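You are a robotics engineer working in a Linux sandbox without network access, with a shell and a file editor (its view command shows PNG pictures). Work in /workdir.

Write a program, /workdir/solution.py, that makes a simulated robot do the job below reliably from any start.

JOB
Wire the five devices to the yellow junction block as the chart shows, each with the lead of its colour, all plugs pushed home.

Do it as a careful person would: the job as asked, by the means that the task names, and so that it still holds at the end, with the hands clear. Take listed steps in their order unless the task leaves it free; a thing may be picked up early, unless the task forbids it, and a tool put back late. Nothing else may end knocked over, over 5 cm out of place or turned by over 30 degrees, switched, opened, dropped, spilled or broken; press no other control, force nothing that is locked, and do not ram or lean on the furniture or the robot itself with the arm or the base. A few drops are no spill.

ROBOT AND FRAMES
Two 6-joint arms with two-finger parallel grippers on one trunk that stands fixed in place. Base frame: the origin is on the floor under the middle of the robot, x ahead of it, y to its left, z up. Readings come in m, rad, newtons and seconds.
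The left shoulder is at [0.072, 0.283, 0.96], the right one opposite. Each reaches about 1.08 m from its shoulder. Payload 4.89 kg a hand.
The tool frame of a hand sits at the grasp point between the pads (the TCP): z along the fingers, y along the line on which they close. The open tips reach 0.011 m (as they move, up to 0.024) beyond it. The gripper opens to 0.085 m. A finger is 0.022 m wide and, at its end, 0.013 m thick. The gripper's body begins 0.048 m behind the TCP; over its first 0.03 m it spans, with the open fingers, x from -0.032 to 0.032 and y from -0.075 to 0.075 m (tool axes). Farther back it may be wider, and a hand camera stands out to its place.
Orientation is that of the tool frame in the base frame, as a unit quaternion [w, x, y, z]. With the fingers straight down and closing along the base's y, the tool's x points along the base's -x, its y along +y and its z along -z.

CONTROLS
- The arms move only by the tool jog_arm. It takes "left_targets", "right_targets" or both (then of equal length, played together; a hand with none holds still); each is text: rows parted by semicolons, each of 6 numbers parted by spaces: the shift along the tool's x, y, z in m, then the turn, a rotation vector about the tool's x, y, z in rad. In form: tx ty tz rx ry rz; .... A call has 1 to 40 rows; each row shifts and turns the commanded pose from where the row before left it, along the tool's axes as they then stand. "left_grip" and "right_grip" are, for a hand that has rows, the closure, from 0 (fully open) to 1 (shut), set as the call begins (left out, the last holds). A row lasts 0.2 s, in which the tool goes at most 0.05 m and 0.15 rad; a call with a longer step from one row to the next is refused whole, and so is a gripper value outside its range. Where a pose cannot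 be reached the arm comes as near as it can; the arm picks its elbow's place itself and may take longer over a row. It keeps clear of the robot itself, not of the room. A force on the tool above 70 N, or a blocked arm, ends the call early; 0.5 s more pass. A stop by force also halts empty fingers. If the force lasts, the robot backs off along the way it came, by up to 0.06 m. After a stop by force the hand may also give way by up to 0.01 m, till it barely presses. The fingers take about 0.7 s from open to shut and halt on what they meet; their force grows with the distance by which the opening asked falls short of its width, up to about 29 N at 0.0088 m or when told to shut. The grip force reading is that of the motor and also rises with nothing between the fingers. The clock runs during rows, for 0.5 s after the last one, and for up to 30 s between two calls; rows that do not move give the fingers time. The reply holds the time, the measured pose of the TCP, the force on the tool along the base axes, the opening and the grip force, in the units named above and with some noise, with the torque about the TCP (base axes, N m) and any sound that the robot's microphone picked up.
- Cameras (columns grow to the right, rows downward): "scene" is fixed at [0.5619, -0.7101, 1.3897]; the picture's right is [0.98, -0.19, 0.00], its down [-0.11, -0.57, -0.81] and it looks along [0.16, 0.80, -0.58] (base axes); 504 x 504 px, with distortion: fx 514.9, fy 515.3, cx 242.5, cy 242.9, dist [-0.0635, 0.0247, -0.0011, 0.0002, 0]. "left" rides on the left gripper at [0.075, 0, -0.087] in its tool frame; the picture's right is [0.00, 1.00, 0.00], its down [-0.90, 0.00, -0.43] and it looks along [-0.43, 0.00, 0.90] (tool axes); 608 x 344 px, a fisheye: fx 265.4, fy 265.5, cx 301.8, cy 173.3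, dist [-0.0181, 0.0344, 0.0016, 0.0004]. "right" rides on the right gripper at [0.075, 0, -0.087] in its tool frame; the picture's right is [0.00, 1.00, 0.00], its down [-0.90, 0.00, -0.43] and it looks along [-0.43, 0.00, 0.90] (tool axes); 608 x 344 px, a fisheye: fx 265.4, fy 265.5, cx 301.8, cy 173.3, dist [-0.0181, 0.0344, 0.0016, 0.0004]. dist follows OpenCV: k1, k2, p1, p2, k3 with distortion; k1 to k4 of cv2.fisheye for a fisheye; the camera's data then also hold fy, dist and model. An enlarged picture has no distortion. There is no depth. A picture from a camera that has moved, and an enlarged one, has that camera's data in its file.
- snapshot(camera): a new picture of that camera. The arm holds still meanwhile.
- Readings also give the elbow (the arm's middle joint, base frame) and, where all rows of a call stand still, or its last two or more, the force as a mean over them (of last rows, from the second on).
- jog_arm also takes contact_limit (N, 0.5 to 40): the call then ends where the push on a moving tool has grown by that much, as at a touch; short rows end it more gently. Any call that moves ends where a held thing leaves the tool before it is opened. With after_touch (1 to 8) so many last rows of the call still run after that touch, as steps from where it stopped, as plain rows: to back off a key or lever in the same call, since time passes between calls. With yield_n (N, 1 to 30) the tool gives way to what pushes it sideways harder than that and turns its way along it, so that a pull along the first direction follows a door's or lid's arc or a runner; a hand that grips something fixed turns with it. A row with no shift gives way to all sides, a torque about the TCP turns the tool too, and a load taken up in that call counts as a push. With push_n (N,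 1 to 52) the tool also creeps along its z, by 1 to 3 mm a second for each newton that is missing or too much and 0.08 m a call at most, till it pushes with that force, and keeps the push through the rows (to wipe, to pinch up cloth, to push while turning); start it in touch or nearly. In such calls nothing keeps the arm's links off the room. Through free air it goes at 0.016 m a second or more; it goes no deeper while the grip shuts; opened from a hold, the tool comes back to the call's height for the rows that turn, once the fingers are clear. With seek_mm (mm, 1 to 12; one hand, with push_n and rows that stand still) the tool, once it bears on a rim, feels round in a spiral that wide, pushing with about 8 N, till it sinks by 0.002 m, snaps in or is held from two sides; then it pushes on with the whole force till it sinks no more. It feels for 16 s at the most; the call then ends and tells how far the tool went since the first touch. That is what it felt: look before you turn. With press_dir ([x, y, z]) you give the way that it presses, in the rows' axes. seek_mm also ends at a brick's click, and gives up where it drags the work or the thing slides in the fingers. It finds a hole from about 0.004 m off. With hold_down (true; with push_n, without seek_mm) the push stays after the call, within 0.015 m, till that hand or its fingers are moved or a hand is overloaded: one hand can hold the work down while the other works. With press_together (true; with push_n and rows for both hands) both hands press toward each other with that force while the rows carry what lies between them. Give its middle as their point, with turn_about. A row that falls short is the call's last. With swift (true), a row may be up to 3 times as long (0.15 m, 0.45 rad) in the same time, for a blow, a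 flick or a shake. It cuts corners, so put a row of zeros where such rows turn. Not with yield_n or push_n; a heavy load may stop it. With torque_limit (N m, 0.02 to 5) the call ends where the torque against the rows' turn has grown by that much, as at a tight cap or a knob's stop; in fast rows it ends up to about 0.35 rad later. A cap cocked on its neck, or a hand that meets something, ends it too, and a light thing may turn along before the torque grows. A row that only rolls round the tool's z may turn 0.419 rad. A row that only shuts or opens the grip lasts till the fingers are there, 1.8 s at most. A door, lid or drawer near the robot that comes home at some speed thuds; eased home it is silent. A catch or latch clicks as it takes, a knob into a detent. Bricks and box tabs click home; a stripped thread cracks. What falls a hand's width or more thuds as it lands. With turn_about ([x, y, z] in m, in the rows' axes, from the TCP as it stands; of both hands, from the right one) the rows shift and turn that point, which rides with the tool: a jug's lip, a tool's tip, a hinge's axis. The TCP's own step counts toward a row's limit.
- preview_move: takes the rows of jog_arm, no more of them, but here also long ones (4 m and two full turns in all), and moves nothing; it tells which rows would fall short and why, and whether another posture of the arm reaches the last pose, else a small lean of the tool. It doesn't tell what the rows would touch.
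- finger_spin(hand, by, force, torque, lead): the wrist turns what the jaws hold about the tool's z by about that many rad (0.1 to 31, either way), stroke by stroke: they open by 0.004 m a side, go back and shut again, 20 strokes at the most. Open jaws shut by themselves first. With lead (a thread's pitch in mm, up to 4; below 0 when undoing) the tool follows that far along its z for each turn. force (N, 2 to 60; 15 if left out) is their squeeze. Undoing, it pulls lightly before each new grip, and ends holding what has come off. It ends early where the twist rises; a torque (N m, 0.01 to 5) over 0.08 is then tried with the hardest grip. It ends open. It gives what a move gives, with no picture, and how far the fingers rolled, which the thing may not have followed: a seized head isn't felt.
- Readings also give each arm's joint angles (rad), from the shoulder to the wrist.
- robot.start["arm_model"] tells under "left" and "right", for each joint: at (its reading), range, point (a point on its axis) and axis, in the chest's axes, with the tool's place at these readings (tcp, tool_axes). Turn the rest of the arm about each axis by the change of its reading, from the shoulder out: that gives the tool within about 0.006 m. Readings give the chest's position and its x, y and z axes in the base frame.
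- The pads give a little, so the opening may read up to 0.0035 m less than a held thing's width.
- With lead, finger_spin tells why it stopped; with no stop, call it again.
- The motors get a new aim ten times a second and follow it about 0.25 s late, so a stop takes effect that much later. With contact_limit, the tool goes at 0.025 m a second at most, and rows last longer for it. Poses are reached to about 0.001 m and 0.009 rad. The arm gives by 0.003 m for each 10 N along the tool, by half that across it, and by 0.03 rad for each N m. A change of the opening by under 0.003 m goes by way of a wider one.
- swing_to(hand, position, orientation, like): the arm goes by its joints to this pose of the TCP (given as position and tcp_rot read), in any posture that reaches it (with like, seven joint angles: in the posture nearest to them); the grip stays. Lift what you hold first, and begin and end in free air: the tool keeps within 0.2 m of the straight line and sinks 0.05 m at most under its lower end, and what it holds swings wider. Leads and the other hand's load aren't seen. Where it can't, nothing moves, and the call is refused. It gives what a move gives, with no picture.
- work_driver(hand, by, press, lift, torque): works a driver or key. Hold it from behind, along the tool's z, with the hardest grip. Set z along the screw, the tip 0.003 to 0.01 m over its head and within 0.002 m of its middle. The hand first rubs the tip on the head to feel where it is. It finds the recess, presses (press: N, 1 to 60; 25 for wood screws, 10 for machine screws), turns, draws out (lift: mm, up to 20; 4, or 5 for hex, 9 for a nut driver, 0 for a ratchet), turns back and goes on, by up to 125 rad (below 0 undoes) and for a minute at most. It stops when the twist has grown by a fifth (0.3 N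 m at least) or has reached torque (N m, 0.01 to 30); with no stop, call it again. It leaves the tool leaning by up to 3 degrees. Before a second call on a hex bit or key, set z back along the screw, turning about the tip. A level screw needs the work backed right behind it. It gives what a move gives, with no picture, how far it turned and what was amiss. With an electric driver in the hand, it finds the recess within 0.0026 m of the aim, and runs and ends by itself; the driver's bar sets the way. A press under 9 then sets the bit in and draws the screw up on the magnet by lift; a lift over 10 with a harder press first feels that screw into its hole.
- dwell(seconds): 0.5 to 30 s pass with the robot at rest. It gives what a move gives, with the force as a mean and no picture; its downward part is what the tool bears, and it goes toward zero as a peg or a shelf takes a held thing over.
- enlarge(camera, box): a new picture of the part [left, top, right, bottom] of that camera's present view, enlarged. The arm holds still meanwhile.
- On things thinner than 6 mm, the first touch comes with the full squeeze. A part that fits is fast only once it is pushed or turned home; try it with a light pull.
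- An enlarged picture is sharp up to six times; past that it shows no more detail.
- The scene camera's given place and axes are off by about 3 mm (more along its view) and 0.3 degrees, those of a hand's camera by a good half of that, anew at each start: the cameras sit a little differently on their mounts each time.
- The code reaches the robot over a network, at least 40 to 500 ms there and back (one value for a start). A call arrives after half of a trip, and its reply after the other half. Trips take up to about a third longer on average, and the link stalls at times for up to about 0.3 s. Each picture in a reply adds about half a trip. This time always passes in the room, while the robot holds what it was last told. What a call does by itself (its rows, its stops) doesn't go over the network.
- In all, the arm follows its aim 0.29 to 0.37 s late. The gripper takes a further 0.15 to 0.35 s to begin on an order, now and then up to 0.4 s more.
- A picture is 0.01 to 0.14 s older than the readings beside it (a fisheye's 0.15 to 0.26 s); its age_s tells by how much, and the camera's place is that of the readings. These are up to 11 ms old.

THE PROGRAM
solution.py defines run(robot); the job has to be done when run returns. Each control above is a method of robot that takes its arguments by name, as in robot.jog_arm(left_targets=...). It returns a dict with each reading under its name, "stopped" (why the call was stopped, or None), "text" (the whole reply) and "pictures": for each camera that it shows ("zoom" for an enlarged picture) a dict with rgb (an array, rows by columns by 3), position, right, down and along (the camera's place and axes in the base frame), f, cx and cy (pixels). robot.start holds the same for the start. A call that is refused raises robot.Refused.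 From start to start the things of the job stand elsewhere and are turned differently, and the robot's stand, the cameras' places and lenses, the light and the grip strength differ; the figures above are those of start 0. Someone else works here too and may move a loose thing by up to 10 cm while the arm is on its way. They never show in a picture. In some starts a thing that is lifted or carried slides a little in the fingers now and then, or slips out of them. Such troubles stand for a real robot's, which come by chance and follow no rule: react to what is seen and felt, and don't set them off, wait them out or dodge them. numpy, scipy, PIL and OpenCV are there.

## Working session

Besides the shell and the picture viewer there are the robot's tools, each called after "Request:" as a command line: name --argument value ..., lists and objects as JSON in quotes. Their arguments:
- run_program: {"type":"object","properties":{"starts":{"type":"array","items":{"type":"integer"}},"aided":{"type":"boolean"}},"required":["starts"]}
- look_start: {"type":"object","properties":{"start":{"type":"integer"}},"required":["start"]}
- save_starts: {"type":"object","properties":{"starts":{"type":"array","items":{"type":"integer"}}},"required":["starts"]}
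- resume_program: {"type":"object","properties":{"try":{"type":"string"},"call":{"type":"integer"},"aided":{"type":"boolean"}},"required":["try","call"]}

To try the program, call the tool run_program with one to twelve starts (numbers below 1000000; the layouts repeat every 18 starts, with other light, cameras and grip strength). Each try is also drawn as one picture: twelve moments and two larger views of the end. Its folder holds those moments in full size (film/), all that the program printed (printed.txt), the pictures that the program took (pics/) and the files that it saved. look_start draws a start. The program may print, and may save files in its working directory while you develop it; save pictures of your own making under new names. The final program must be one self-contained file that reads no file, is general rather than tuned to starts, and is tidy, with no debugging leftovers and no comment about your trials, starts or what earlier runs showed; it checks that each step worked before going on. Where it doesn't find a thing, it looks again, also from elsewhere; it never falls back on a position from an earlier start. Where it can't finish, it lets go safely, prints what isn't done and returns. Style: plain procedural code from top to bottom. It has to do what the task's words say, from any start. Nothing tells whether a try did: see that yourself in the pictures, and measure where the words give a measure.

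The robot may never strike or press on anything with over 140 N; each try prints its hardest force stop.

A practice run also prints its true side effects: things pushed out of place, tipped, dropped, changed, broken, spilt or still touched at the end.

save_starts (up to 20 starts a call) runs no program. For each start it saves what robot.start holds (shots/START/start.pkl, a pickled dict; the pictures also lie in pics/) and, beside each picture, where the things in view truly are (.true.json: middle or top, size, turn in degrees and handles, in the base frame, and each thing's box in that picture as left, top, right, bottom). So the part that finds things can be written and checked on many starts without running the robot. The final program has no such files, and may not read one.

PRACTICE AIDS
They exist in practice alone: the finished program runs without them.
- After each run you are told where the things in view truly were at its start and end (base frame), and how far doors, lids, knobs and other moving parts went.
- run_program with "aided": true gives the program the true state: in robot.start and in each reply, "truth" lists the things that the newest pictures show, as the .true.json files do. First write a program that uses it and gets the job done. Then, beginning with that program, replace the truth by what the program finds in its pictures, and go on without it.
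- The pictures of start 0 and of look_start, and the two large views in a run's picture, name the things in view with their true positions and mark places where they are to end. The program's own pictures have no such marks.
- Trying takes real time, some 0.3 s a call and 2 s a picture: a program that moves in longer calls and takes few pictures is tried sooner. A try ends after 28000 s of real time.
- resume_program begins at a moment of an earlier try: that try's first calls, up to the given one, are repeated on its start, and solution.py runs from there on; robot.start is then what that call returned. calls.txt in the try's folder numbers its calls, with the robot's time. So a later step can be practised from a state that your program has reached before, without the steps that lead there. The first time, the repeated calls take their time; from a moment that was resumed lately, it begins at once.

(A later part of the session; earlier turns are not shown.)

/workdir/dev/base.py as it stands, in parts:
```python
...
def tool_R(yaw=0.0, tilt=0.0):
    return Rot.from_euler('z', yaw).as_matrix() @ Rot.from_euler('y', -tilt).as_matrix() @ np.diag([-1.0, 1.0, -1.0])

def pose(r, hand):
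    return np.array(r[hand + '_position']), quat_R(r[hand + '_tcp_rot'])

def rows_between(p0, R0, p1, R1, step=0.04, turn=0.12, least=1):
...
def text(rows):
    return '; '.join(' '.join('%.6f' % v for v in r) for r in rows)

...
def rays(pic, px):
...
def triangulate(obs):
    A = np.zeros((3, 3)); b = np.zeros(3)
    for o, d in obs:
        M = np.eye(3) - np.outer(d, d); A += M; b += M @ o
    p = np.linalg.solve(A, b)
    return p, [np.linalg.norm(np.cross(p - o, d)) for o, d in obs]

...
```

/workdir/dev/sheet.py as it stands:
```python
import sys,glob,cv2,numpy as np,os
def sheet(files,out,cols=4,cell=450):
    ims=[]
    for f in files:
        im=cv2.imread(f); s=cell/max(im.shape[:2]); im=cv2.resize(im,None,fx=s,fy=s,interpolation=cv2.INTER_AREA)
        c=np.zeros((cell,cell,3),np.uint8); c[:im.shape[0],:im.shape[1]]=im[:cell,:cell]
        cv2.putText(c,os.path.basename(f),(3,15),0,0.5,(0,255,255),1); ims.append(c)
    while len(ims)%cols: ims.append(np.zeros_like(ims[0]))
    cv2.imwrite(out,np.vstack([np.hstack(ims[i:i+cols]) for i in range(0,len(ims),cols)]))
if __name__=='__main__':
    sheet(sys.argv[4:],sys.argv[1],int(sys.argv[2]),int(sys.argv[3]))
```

View /workdir/pics/a.png

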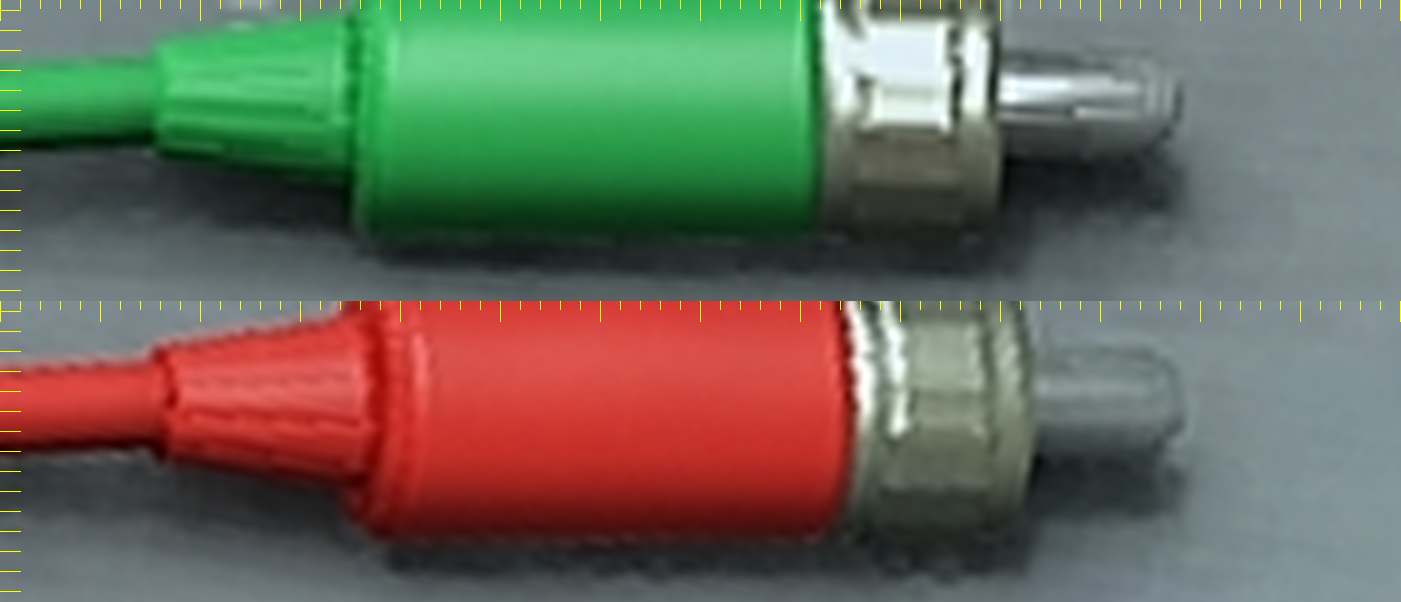

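```bash
cd /workdir; cat >> dev/base.py <<'EOF'

np.set_printoptions(precision=4, suppress=True, linewidth=200)
class Dev:
    def __init__(s, robot):
        s.robot = robot; s.r = robot.start; s.log = []; s.T0 = time.time()
        s.cmd = {h: pose(s.r, h) for h in ('left', 'right')}
    def show(s, hand, tag='', name=None):
        r = s.r; p, R = pose(r, hand)
        print(tag, 't=%.1f' % r['time'], 'pos', p, 'err', np.round((p - s.cmd[hand][0]) * 1000, 1), 'rerr', np.round(Rot.from_matrix(R @ s.cmd[hand][1].T).as_rotvec() * 1000),
              'F', r.get(hand + '_mean force', r[hand + '_force']), 'M', r[hand + '_moment'], 'w', r[hand + '_width'], r[hand + '_finger_force'], r['stopped'] or '',
              [l for l in r['text'].split('\n') if not l.startswith(('left', 'right', 'chest', 'time'))] or '')
    def go(s, hand, p, R, grip=None, still=2, step=0.04, tag='', **kw):
        if grip is not None: kw[hand + '_grip'] = grip
        s.r = s.robot.jog_arm(**{hand + '_targets': text(rows_between(*s.cmd[hand], np.array(p), R, step) + [np.zeros(6)] * still)}, **kw)
        s.cmd[hand] = (np.array(p), R)
        s.show(hand, tag); s.log.append(s.r); return s.r
    def by(s, hand, d, **kw):
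        return s.go(hand, s.cmd[hand][0] + np.array(d), s.cmd[hand][1], **kw)
    def snap(s, cam):
        x = s.robot.snapshot(camera=cam); s.log.append(x); return x
    def zoom(s, cam, box):
        x = s.robot.enlarge(camera=cam, box=box); s.log.append(x); return x
    def save(s):
        pickle.dump(s.log, open('log.pkl', 'wb'))
def truth(x, name):
    return [(t['centre'], t['yaw'], t['tilt']) for t in x.get('truth', []) if t['name'] == name]
EOF
cat > dev/m3.py <<'EOF'
exec(open('dev/base.py').read())
log=pickle.load(open('runs/004_start0/log.pkl','rb'))
pics=[p for l in log for p in l['pictures'].values()]
p=pics[9]; s=608/450
for px in ([(673-450)*s,(1298-900)*s],[(683-450)*s,(1193-900)*s]):
    d=rays(p,px)[0]; print(p['position'],d)
    for x in (0.809,0.838,0.84,0.842): print(p['position']+d*(x-p['position'][0])/d[0])
EOF
python3 dev/m3.py
cat > dev/probe3.py <<'EOF'
def run(robot):
    D = Dev(robot); H = 'left'
    D.cmd[H] = (D.cmd[H][0], D.cmd[H][1])
    D.by(H, [0, 0, 0], tag='still')
    D.by(H, [0.015, -0.0007, 0.0005], tag='near')
    D.zoom(H, [250, 170, 354, 274])
    for i in range(22):
        D.by(H, [0.001, 0, 0], tag='step %d' % i)
        if i % 5 == 0:
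            D.zoom(H, [250, 170, 354, 274])
            print(truth(D.zoom('scene', [250, 180, 334, 264]), 'green plug'))
        if np.linalg.norm(D.r['left_mean force']) > 25: break
    D.zoom(H, [250, 170, 354, 274])
    print(truth(D.zoom('scene', [250, 180, 334, 264]), 'green plug'))
    D.save()
EOF
cat dev/base.py dev/probe3.py > solution.py
```

```text
[0.6884 0.182  0.8609] [ 0.8882 -0.0016 -0.4594]
[0.809  0.1818 0.7985]
[0.838  0.1817 0.7835]
[0.84   0.1817 0.7825]
[0.842  0.1817 0.7814]
[0.6884 0.182  0.8609] [ 0.8438  0.0075 -0.5366]
[0.809  0.1831 0.7842]
[0.838  0.1833 0.7658]
[0.84   0.1833 0.7645]
[0.842  0.1834 0.7632]
```

Request:
resume_program --try "004_start0" --call 16 --aided true

```text
start 0: the program ran to its end; ended at 46 s after 23 calls; force stops 0; side effects: ss green lead a is still touched; picture: runs/005_start0/film.png
truly, at the start (base frame, m): green lead middle [0.589, 0.283, 0.743]; green plug middle [0.698, 0.318, 0.746], turned -95.0 degrees; green plug middle [0.69, 0.228, 0.746], turned -95.0 degrees; red lead middle [0.625, 0.125, 0.743]; red plug middle [0.721, 0.181, 0.746], turned -82.0 degrees; red plug middle [0.737, 0.101, 0.746], turned -82.0 degrees; white lead middle [0.679, 0.032, 0.743]; white plug middle [0.792, 0.046, 0.746], turned -107.0 degrees; white plug middle [0.768, -0.041, 0.746], turned -105.0 degrees; blue lead middle [0.653, -0.147, 0.745]; blue plug middle [0.745, -0.09, 0.746], turned -85.0 degrees; blue plug middle [0.77, -0.176, 0.746], turned -84.0 degrees; yellow lead middle [0.647, -0.153, 0.743]; yellow plug middle [0.769, -0.133, 0.746], turned -103.0 degrees; yellow plug middle [0.728, -0.223, 0.746], turned -100.0 degrees
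truly, at the end (base frame, m): green lead middle [0.684, 0.197, 0.77]; green plug middle [0.815, 0.18, 0.781], turned -89.0 degrees; green plug middle [0.748, 0.2, 0.746], turned -72.0 degrees; red lead middle [0.625, 0.124, 0.743]; red plug middle [0.721, 0.18, 0.746], turned -81.0 degrees; red plug middle [0.737, 0.101, 0.746], turned -82.0 degrees; white lead middle [0.679, 0.032, 0.743]; white plug middle [0.792, 0.046, 0.746], turned -107.0 degrees; white plug middle [0.768, -0.041, 0.746], turned -105.0 degrees; blue lead middle [0.653, -0.147, 0.745]; blue plug middle [0.745, -0.09, 0.746], turned -85.0 degrees; blue plug middle [0.77, -0.176, 0.746], turned -84.0 degrees; yellow lead middle [0.647, -0.153, 0.743]; yellow plug middle [0.769, -0.133, 0.746], turned -103.0 degrees; yellow plug middle [0.728, -0.223, 0.746], turned -100.0 degrees; wiring chart middle [1.131, 0.185, 0.908], turned -87.0 degrees
still t=21.4 pos [0.7867 0.182  0.7995] err [0.  0.  0.1] rerr [0. 0. 0.] F [-0.1, -0.09, -0.01] M [-0.04, -0.02, -0.02] w 0.0126 28.4  
near t=23.0 pos [0.8017 0.1814 0.8013] err [0.  0.1 1.4] rerr [0. 0. 0.] F [0.09, -0.08, -0.1] M [0.01, 0.04, 0.02] w 0.0126 28.8  
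step 0 t=25.0 pos [0.8036 0.1805 0.8009] err [ 0.9 -0.8  1. ] rerr [0. 0. 0.] F [-0.1, -0.11, -0.36] M [-0.01, 0.0, -0.01] w 0.0126 28.5  
[([0.81, 0.181, 0.78], -90.0, 90), ([0.748, 0.2, 0.746], -72.0, 90)]
step 1 t=27.6 pos [0.8063 0.1813 0.8019] err [2.6 0.  2. ] rerr [0. 0. 0.] F [-0.08, 0.17, -0.24] M [0.01, 0.04, -0.01] w 0.0126 28.4  
step 2 t=29.2 pos [0.807  0.1807 0.8023] err [ 2.3 -0.6  2.4] rerr [0. 0. 0.] F [-0.04, 0.13, -0.3] M [0.01, 0.01, 0.01] w 0.0126 28.8  
step 3 t=30.8 pos [0.807  0.1789 0.8031] err [ 1.3 -2.4  3.2] rerr [0. 0. 0.] F [-0.31, -0.11, -0.22] M [-0.03, -0.02, 0.0] w 0.0126 28.6  
step 4 t=32.4 pos [0.8075 0.179  0.8031] err [ 0.8 -2.3  3.2] rerr [-2.  4. -0.] F [-2.96, -0.88, 0.12] M [0.02, 0.06, -0.03] w 0.0126 28.8  
step 5 t=33.9 pos [0.8078 0.18   0.8021] err [ 0.1 -1.3  2.2] rerr [-0.  6.  0.] F [-6.35, -0.26, 1.08] M [0.02, 0.11, -0.02] w 0.0126 28.9  
[([0.815, 0.18, 0.781], -90.0, 90), ([0.748, 0.2, 0.746], -72.0, 90)]
step 6 t=36.5 pos [0.8079 0.18   0.8021] err [-0.8 -1.3  2.2] rerr [-0. 10.  0.] F [-9.36, 0.03, 1.65] M [0.01, 0.14, -0.02] w 0.0126 29.1  
step 7 t=38.0 pos [0.808  0.18   0.8022] err [-1.7 -1.3  2.3] rerr [-0. 10.  0.] F [-12.47, 0.4, 2.63] M [0.01, 0.17, 0.0] w 0.0126 29.1  
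step 8 t=39.6 pos [0.8081 0.1799 0.8022] err [-2.6 -1.4  2.3] rerr [ 2. 16.  0.] F [-15.76, 0.91, 3.02] M [0.01, 0.22, 0.03] w 0.0126 28.6  
step 9 t=41.2 pos [0.8082 0.1798 0.8023] err [-3.5 -1.5  2.4] rerr [-0. 18.  0.] F [-18.66, 1.95, 3.83] M [0.04, 0.28, 0.05] w 0.0126 28.9  
step 10 t=42.7 pos [0.8083 0.1799 0.8024] err [-4.4 -1.4  2.5] rerr [ 2. 22.  0.] F [-22.21, 1.3, 4.27] M [0.0, 0.32, 0.02] w 0.0126 29.1  
[([0.815, 0.18, 0.781], -89.0, 89), ([0.748, 0.2, 0.746], -72.0, 90)]
step 11 t=45.3 pos [0.8085 0.1808 0.8031] err [-5.2 -0.5  3.2] rerr [ 2. 24.  0.] F [-25.4, 1.68, 4.82] M [0.05, 0.37, 0.05] w 0.0126 29.1  
[([0.815, 0.18, 0.781], -89.0, 89), ([0.748, 0.2, 0.746], -72.0, 90)]
```

```bash
cd /workdir; cat > dev/probe4.py <<'EOF'
def run(robot):
    D = Dev(robot); H = 'left'
    for i in range(6): D.by(H, [0.0001, 0, 0], tag='0.1mm')
    for i in range(6): D.by(H, [0.0004, 0, 0], tag='0.4mm')
    for i in range(6): D.by(H, [-0.001, 0, 0], tag='-1mm')
    for i in range(6): D.by(H, [0.001, 0, 0], tag='1mm')
    for i in range(6): D.by(H, [0.01 * (-1) ** i, 0, 0], tag='10mm')
    D.by(H, [0.012, -0.0007, 0.0005], tag='near')
    R = D.cmd[H][1]
    D.r = robot.jog_arm(left_targets=text([np.zeros(6)] * 3), push_n=15, seek_mm=4, press_dir=list(R.T @ [1, 0, 0]))
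    D.show(H, 'seek')
    D.zoom(H, [250, 170, 354, 274])
    print(truth(D.zoom('scene', [250, 180, 334, 264]), 'green plug'))
    D.by(H, [0, 0, 0], tag='still')
    D.save()
EOF
cat dev/base.py dev/probe4.py > solution.py
```

```text
(no output)
```

Request:
resume_program --try "004_start0" --call 16 --aided true

```text
start 0: the program ran to its end; ended at 77 s after 35 calls; force stops 0; side effects: ss green lead a is still touched; picture: runs/006_start0/film.png
truly, at the start (base frame, m): green lead middle [0.589, 0.283, 0.743]; green plug middle [0.698, 0.318, 0.746], turned -95.0 degrees; green plug middle [0.69, 0.228, 0.746], turned -95.0 degrees; red lead middle [0.625, 0.125, 0.743]; red plug middle [0.721, 0.181, 0.746], turned -82.0 degrees; red plug middle [0.737, 0.101, 0.746], turned -82.0 degrees; white lead middle [0.679, 0.032, 0.743]; white plug middle [0.792, 0.046, 0.746], turned -107.0 degrees; white plug middle [0.768, -0.041, 0.746], turned -105.0 degrees; blue lead middle [0.653, -0.147, 0.745]; blue plug middle [0.745, -0.09, 0.746], turned -85.0 degrees; blue plug middle [0.77, -0.176, 0.746], turned -84.0 degrees; yellow lead middle [0.647, -0.153, 0.743]; yellow plug middle [0.769, -0.133, 0.746], turned -103.0 degrees; yellow plug middle [0.728, -0.223, 0.746], turned -100.0 degrees
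truly, at the end (base frame, m): green lead middle [0.689, 0.198, 0.775]; green plug middle [0.824, 0.18, 0.785], turned -90.0 degrees; green plug middle [0.748, 0.2, 0.746], turned -71.0 degrees; red lead middle [0.625, 0.124, 0.743]; red plug middle [0.721, 0.18, 0.746], turned -81.0 degrees; red plug middle [0.737, 0.101, 0.746], turned -82.0 degrees; white lead middle [0.679, 0.032, 0.743]; white plug middle [0.792, 0.046, 0.746], turned -107.0 degrees; white plug middle [0.768, -0.041, 0.746], turned -105.0 degrees; blue lead middle [0.653, -0.147, 0.745]; blue plug middle [0.745, -0.09, 0.746], turned -85.0 degrees; blue plug middle [0.77, -0.176, 0.746], turned -84.0 degrees; yellow lead middle [0.647, -0.153, 0.743]; yellow plug middle [0.769, -0.133, 0.746], turned -103.0 degrees; yellow plug middle [0.728, -0.223, 0.746], turned -100.0 degrees; wiring chart middle [1.131, 0.185, 0.908], turned -87.0 degrees
0.34] M [-0.03, -0.01, -0.03] w 0.0126 29.3  
1mm t=49.8 pos [0.7867 0.1789 0.8018] err [ 2.  -3.1  2.4] rerr [0. 0. 0.] F [0.2, 0.03, -0.15] M [0.0, -0.02, -0.01] w 0.0126 29.1  
1mm t=51.4 pos [0.7867 0.1823 0.802 ] err [1.  0.3 2.6] rerr [0. 0. 0.] F [-0.43, -0.29, -0.02] M [-0.01, 0.01, -0.04] w 0.0126 28.6  
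1mm t=53.0 pos [0.7902 0.1809 0.8014] err [ 3.5 -1.1  2. ] rerr [0. 0. 0.] F [0.08, 0.03, -0.18] M [0.01, 0.01, -0.03] w 0.0126 28.5  
1mm t=54.5 pos [0.7905 0.1802 0.8003] err [ 2.8 -1.8  0.9] rerr [0. 0. 0.] F [-0.23, 0.06, -0.08] M [-0.01, 0.0, 0.01] w 0.0126 29.1  
1mm t=56.1 pos [0.7901 0.1804 0.8025] err [ 1.4 -1.6  3.1] rerr [0. 0. 0.] F [0.15, -0.1, -0.22] M [-0.03, -0.02, 0.0] w 0.0126 28.4  
1mm t=57.7 pos [0.7925 0.1801 0.8022] err [ 2.8 -1.9  2.8] rerr [0. 0. 0.] F [-0.16, -0.01, -0.48] M [0.02, 0.0, 0.0] w 0.0126 28.5  
10mm t=59.3 pos [0.803  0.1803 0.8022] err [ 3.3 -1.7  2.8] rerr [0. 0. 0.] F [0.44, 0.04, -0.54] M [0.04, 0.01, 0.01] w 0.0126 28.7  
10mm t=60.9 pos [0.7933 0.1806 0.801 ] err [ 3.6 -1.4  1.6] rerr [0. 0. 0.] F [-0.13, 0.26, -0.11] M [-0.01, -0.01, -0.01] w 0.0126 29.2  
10mm t=62.5 pos [0.8007 0.1806 0.801 ] err [ 1.  -1.4  1.6] rerr [0. 0. 0.] F [0.26, 0.32, -0.26] M [-0.01, -0.01, 0.01] w 0.0126 29.1  
10mm t=64.0 pos [0.7915 0.1802 0.8019] err [ 1.8 -1.8  2.5] rerr [0. 0. 0.] F [0.03, -0.11, -0.07] M [-0.02, 0.03, -0.03] w 0.0126 28.7  
10mm t=65.6 pos [0.8025 0.1803 0.8018] err [ 2.8 -1.7  2.4] rerr [0. 0. 0.] F [-0.03, 0.22, 0.13] M [0.02, 0.01, 0.0] w 0.0126 29.0  
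10mm t=67.2 pos [0.792  0.1814 0.8006] err [ 2.3 -0.6  1.2] rerr [0. 0. 0.] F [-0.51, 0.2, -0.12] M [-0.03, -0.01, -0.02] w 0.0126 28.3  
near t=68.8 pos [0.8032 0.1807 0.8022] err [ 1.5 -0.6  2.3] rerr [0. 0. 0.] F [0.33, 0.16, -0.41] M [0.01, 0.02, -0.01] w 0.0126 28.7  
seek t=74.7 pos [0.8168 0.1797 0.8061] err [15.1 -1.6  6.2] rerr [ 7. 52. -5.] F [-7.44, 0.32, 1.73] M [0.0, -0.04, -0.02] w 0.0126 29.0 stopped in row 3 (left hand): it sank and bears again, or is held from two sides; the commanded pose is now the measured one ['the left tool went since the first touch: [0.0099, -0.0008, 0.0034]', 'heard: snap', 'stopped in row 3 (left hand): it sank and bears again, or is held from two sides; the commanded pose is now the measured one']
[([0.824, 0.18, 0.785], -90.0, 89), ([0.748, 0.2, 0.746], -71.0, 90)]
still t=77.3 pos [0.8168 0.1797 0.8061] err [15.1 -1.6  6.2] rerr [ 7. 52. -5.] F [-0.7, -0.02, -0.31] M [-0.02, -0.03, 0.01] w 0.0126 28.7
```

```bash
cd /workdir; cat runs/006_start0/printed.txt | head -20; python3 dev/sheet.py pics/a.png 4 450 $(ls runs/005_start0/pics/*zoom.png | tail -n 8) $(ls runs/006_start0/pics/*zoom.png | tail -n 2)
```

```text
0.1mm t=21.4 pos [0.7874 0.1803 0.7999] err [ 0.6 -1.7  0.5] rerr [0. 0. 0.] F [-0.4, -0.16, -0.23] M [-0.02, -0.01, -0.06] w 0.0126 29.0  
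0.1mm t=23.0 pos [0.7881 0.1795 0.7992] err [ 1.2 -2.5 -0.2] rerr [0. 0. 0.] F [0.05, 0.39, 0.07] M [0.0, 0.01, 0.02] w 0.0126 28.5  
0.1mm t=24.5 pos [0.7881 0.1795 0.7992] err [ 1.1 -2.5 -0.2] rerr [0. 0. 0.] F [-0.03, 0.03, -0.17] M [-0.02, 0.02, -0.05] w 0.0126 28.7  
0.1mm t=26.1 pos [0.7891 0.1802 0.801 ] err [ 2.  -1.8  1.6] rerr [0. 0. 0.] F [0.09, 0.45, -0.18] M [-0.04, 0.01, -0.01] w 0.0126 29.2  
0.1mm t=27.8 pos [0.7892 0.1802 0.8011] err [ 2.  -1.8  1.7] rerr [0. 0. 0.] F [0.39, 0.45, -0.5] M [0.0, 0.02, 0.02] w 0.0126 28.4  
0.1mm t=29.4 pos [0.7892 0.1802 0.8011] err [ 1.9 -1.8  1.7] rerr [0. 0. 0.] F [0.09, 0.08, -0.12] M [0.0, 0.0, 0.03] w 0.0126 28.6  
0.4mm t=30.9 pos [0.7914 0.1801 0.8012] err [ 3.7 -1.9  1.8] rerr [0. 0. 0.] F [-0.1, -0.22, -0.38] M [0.01, -0.01, -0.01] w 0.0126 29.0  
0.4mm t=32.5 pos [0.791  0.1818 0.8011] err [ 2.9 -0.2  1.7] rerr [0. 0. 0.] F [-0.01, 0.08, -0.24] M [0.0, 0.0, -0.01] w 0.0126 28.7  
0.4mm t=34.1 pos [0.7907 0.1821 0.8003] err [2.2 0.1 0.9] rerr [0. 0. 0.] F [-0.15, 0.29, -0.04] M [0.01, 0.01, 0.0] w 0.0126 28.8  
0.4mm t=35.7 pos [0.791  0.1806 0.8018] err [ 2.1 -1.4  2.4] rerr [0. 0. 0.] F [0.19, -0.04, 0.01] M [-0.02, 0.01, -0.01] w 0.0126 28.7  
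0.4mm t=37.3 pos [0.7913 0.181  0.8012] err [ 2.  -1.   1.8] rerr [0. 0. 0.] F [-0.06, -0.02, -0.37] M [0.02, 0.0, -0.02] w 0.0126 28.7  
0.4mm t=38.9 pos [0.7913 0.181  0.8013] err [ 1.6 -1.   1.9] rerr [0. 0. 0.] F [0.06, -0.01, -0.67] M [-0.01, -0.02, -0.03] w 0.0126 28.7  
-1mm t=40.4 pos [0.7915 0.1813 0.8016] err [ 2.8 -0.7  2.2] rerr [0. 0. 0.] F [-0.1, 0.13, 0.08] M [0.01, 0.03, -0.04] w 0.0126 29.0  
-1mm t=42.0 pos [0.7892 0.1809 0.8025] err [ 1.5 -1.1  3.1] rerr [0. 0. 0.] F [-0.41, 0.03, -0.28] M [0.0, 0.01, 0.02] w 0.0126 28.7  
-1mm t=43.6 pos [0.7897 0.1818 0.8009] err [ 3.  -0.2  1.5] rerr [0. 0. 0.] F [0.29, 0.2, -0.34] M [0.01, -0.01, 0.02] w 0.0126 29.2  
-1mm t=45.1 pos [0.7875 0.1812 0.8021] err [ 1.8 -0.8  2.7] rerr [0. 0. 0.] F [-0.01, -0.02, 0.07] M [0.01, 0.01, 0.01] w 0.0126 29.0  
-1mm t=46.7 pos [0.7875 0.1809 0.8014] err [ 2.8 -1.1  2. ] rerr [0. 0. 0.] F [-0.34, 0.04, -0.09] M [0.01, -0.01, -0.03] w 0.0126 28.8  
-1mm t=48.3 pos [0.7856 0.1801 0.801 ] err [ 1.9 -1.9  1.6] rerr [0. 0. 0.] F [0.02, -0.25, -0.34] M [-0.03, -0.01, -0.03] w 0.0126 29.3  
1mm t=49.8 pos [0.7867 0.1789 0.8018] err [ 2.  -3.1  2.4] rerr [0. 0. 0.] F [0.2, 0.03, -0.15] M [0.0, -0.02, -0.01] w 0.0126 29.1  
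1mm t=51.4 pos [0.7867 0.1823 0.802 ] err [1.  0.3 2.6] rerr [0. 0. 0.] F [-0.43, -0.29, -0.02] M [-0.01, 0.01, -0.04] w 0.0126 28.6  
```

```bash
cd /workdir; cat > dev/probe5.py <<'EOF'
def both(D, L, Rr, **kw):
    a = rows_between(*D.cmd['left'], np.array(L[0]), L[1]); b = rows_between(*D.cmd['right'], np.array(Rr[0]), Rr[1])
    n = max(len(a), len(b))
    a = rows_between(*D.cmd['left'], np.array(L[0]), L[1], least=n); b = rows_between(*D.cmd['right'], np.array(Rr[0]), Rr[1], least=n)
    D.r = D.robot.jog_arm(left_targets=text(a + [np.zeros(6)] * 2), right_targets=text(b + [np.zeros(6)] * 2), **kw)
    D.cmd = {'left': (np.array(L[0]), L[1]), 'right': (np.array(Rr[0]), Rr[1])}
    D.log.append(D.r)
def run(robot):
    D = Dev(robot)
    both(D, ([0.62, 0.2, 1.02], tool_R(0, 0.6)), ([0.62, -0.2, 1.02], tool_R(0, 0.6)))
    obs = []
    for h in ('left', 'right'):
        pic = D.snap(h)['pictures'][h]
        hsv = cv2.cvtColor(pic['rgb'], cv2.COLOR_RGB2HSV)
        m = ((hsv[..., 0] > 20) & (hsv[..., 0] < 36) & (hsv[..., 1] > 130) & (hsv[..., 2] > 70)).astype(np.uint8)
        m = cv2.morphologyEx(m, cv2.MORPH_OPEN, np.ones((3, 3)))
        n, lab, st, cen = cv2.connectedComponentsWithStats(m)
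        k = 1 + np.argmax(st[1:, 4])
        obs.append((pic['position'], rays(pic, cen[k])[0]))
    c, e = triangulate(obs)
    print('block', c, e)
    both(D, (c + [-0.16, 0.03, 0.12], tool_R(0, 0.5)), ([0.55, -0.45, 1.02], tool_R(0, 0.3)))
    D.snap('left')
    D.zoom('left', [200, 120, 400, 230]); D.zoom('left', [60, 120, 260, 230]); D.zoom('left', [340, 120, 540, 230])
    for y in (0.22, 0.0):
        D.go('left', c + [-0.11, y, 0.12], tool_R(0, 0.0)); D.snap('left')
    both(D, ([0.55, 0.45, 1.02], tool_R(0, 0.3)), (c + [-0.16, 0.03, 0.12], tool_R(0, 0.5)))
    D.snap('right')
    D.zoom('right', [200, 120, 400, 230]); D.zoom('right', [60, 120, 260, 230]); D.zoom('right', [340, 120, 540, 230])
    for y in (-0.22, 0.0):
        D.go('right', c + [-0.11, y, 0.12], tool_R(0, 0.0)); D.snap('right')
    D.zoom('scene', [0, 0, 504, 504])
    D.save()
EOF
cat dev/base.py dev/probe5.py > solution.py
```

```text
(no output)
```

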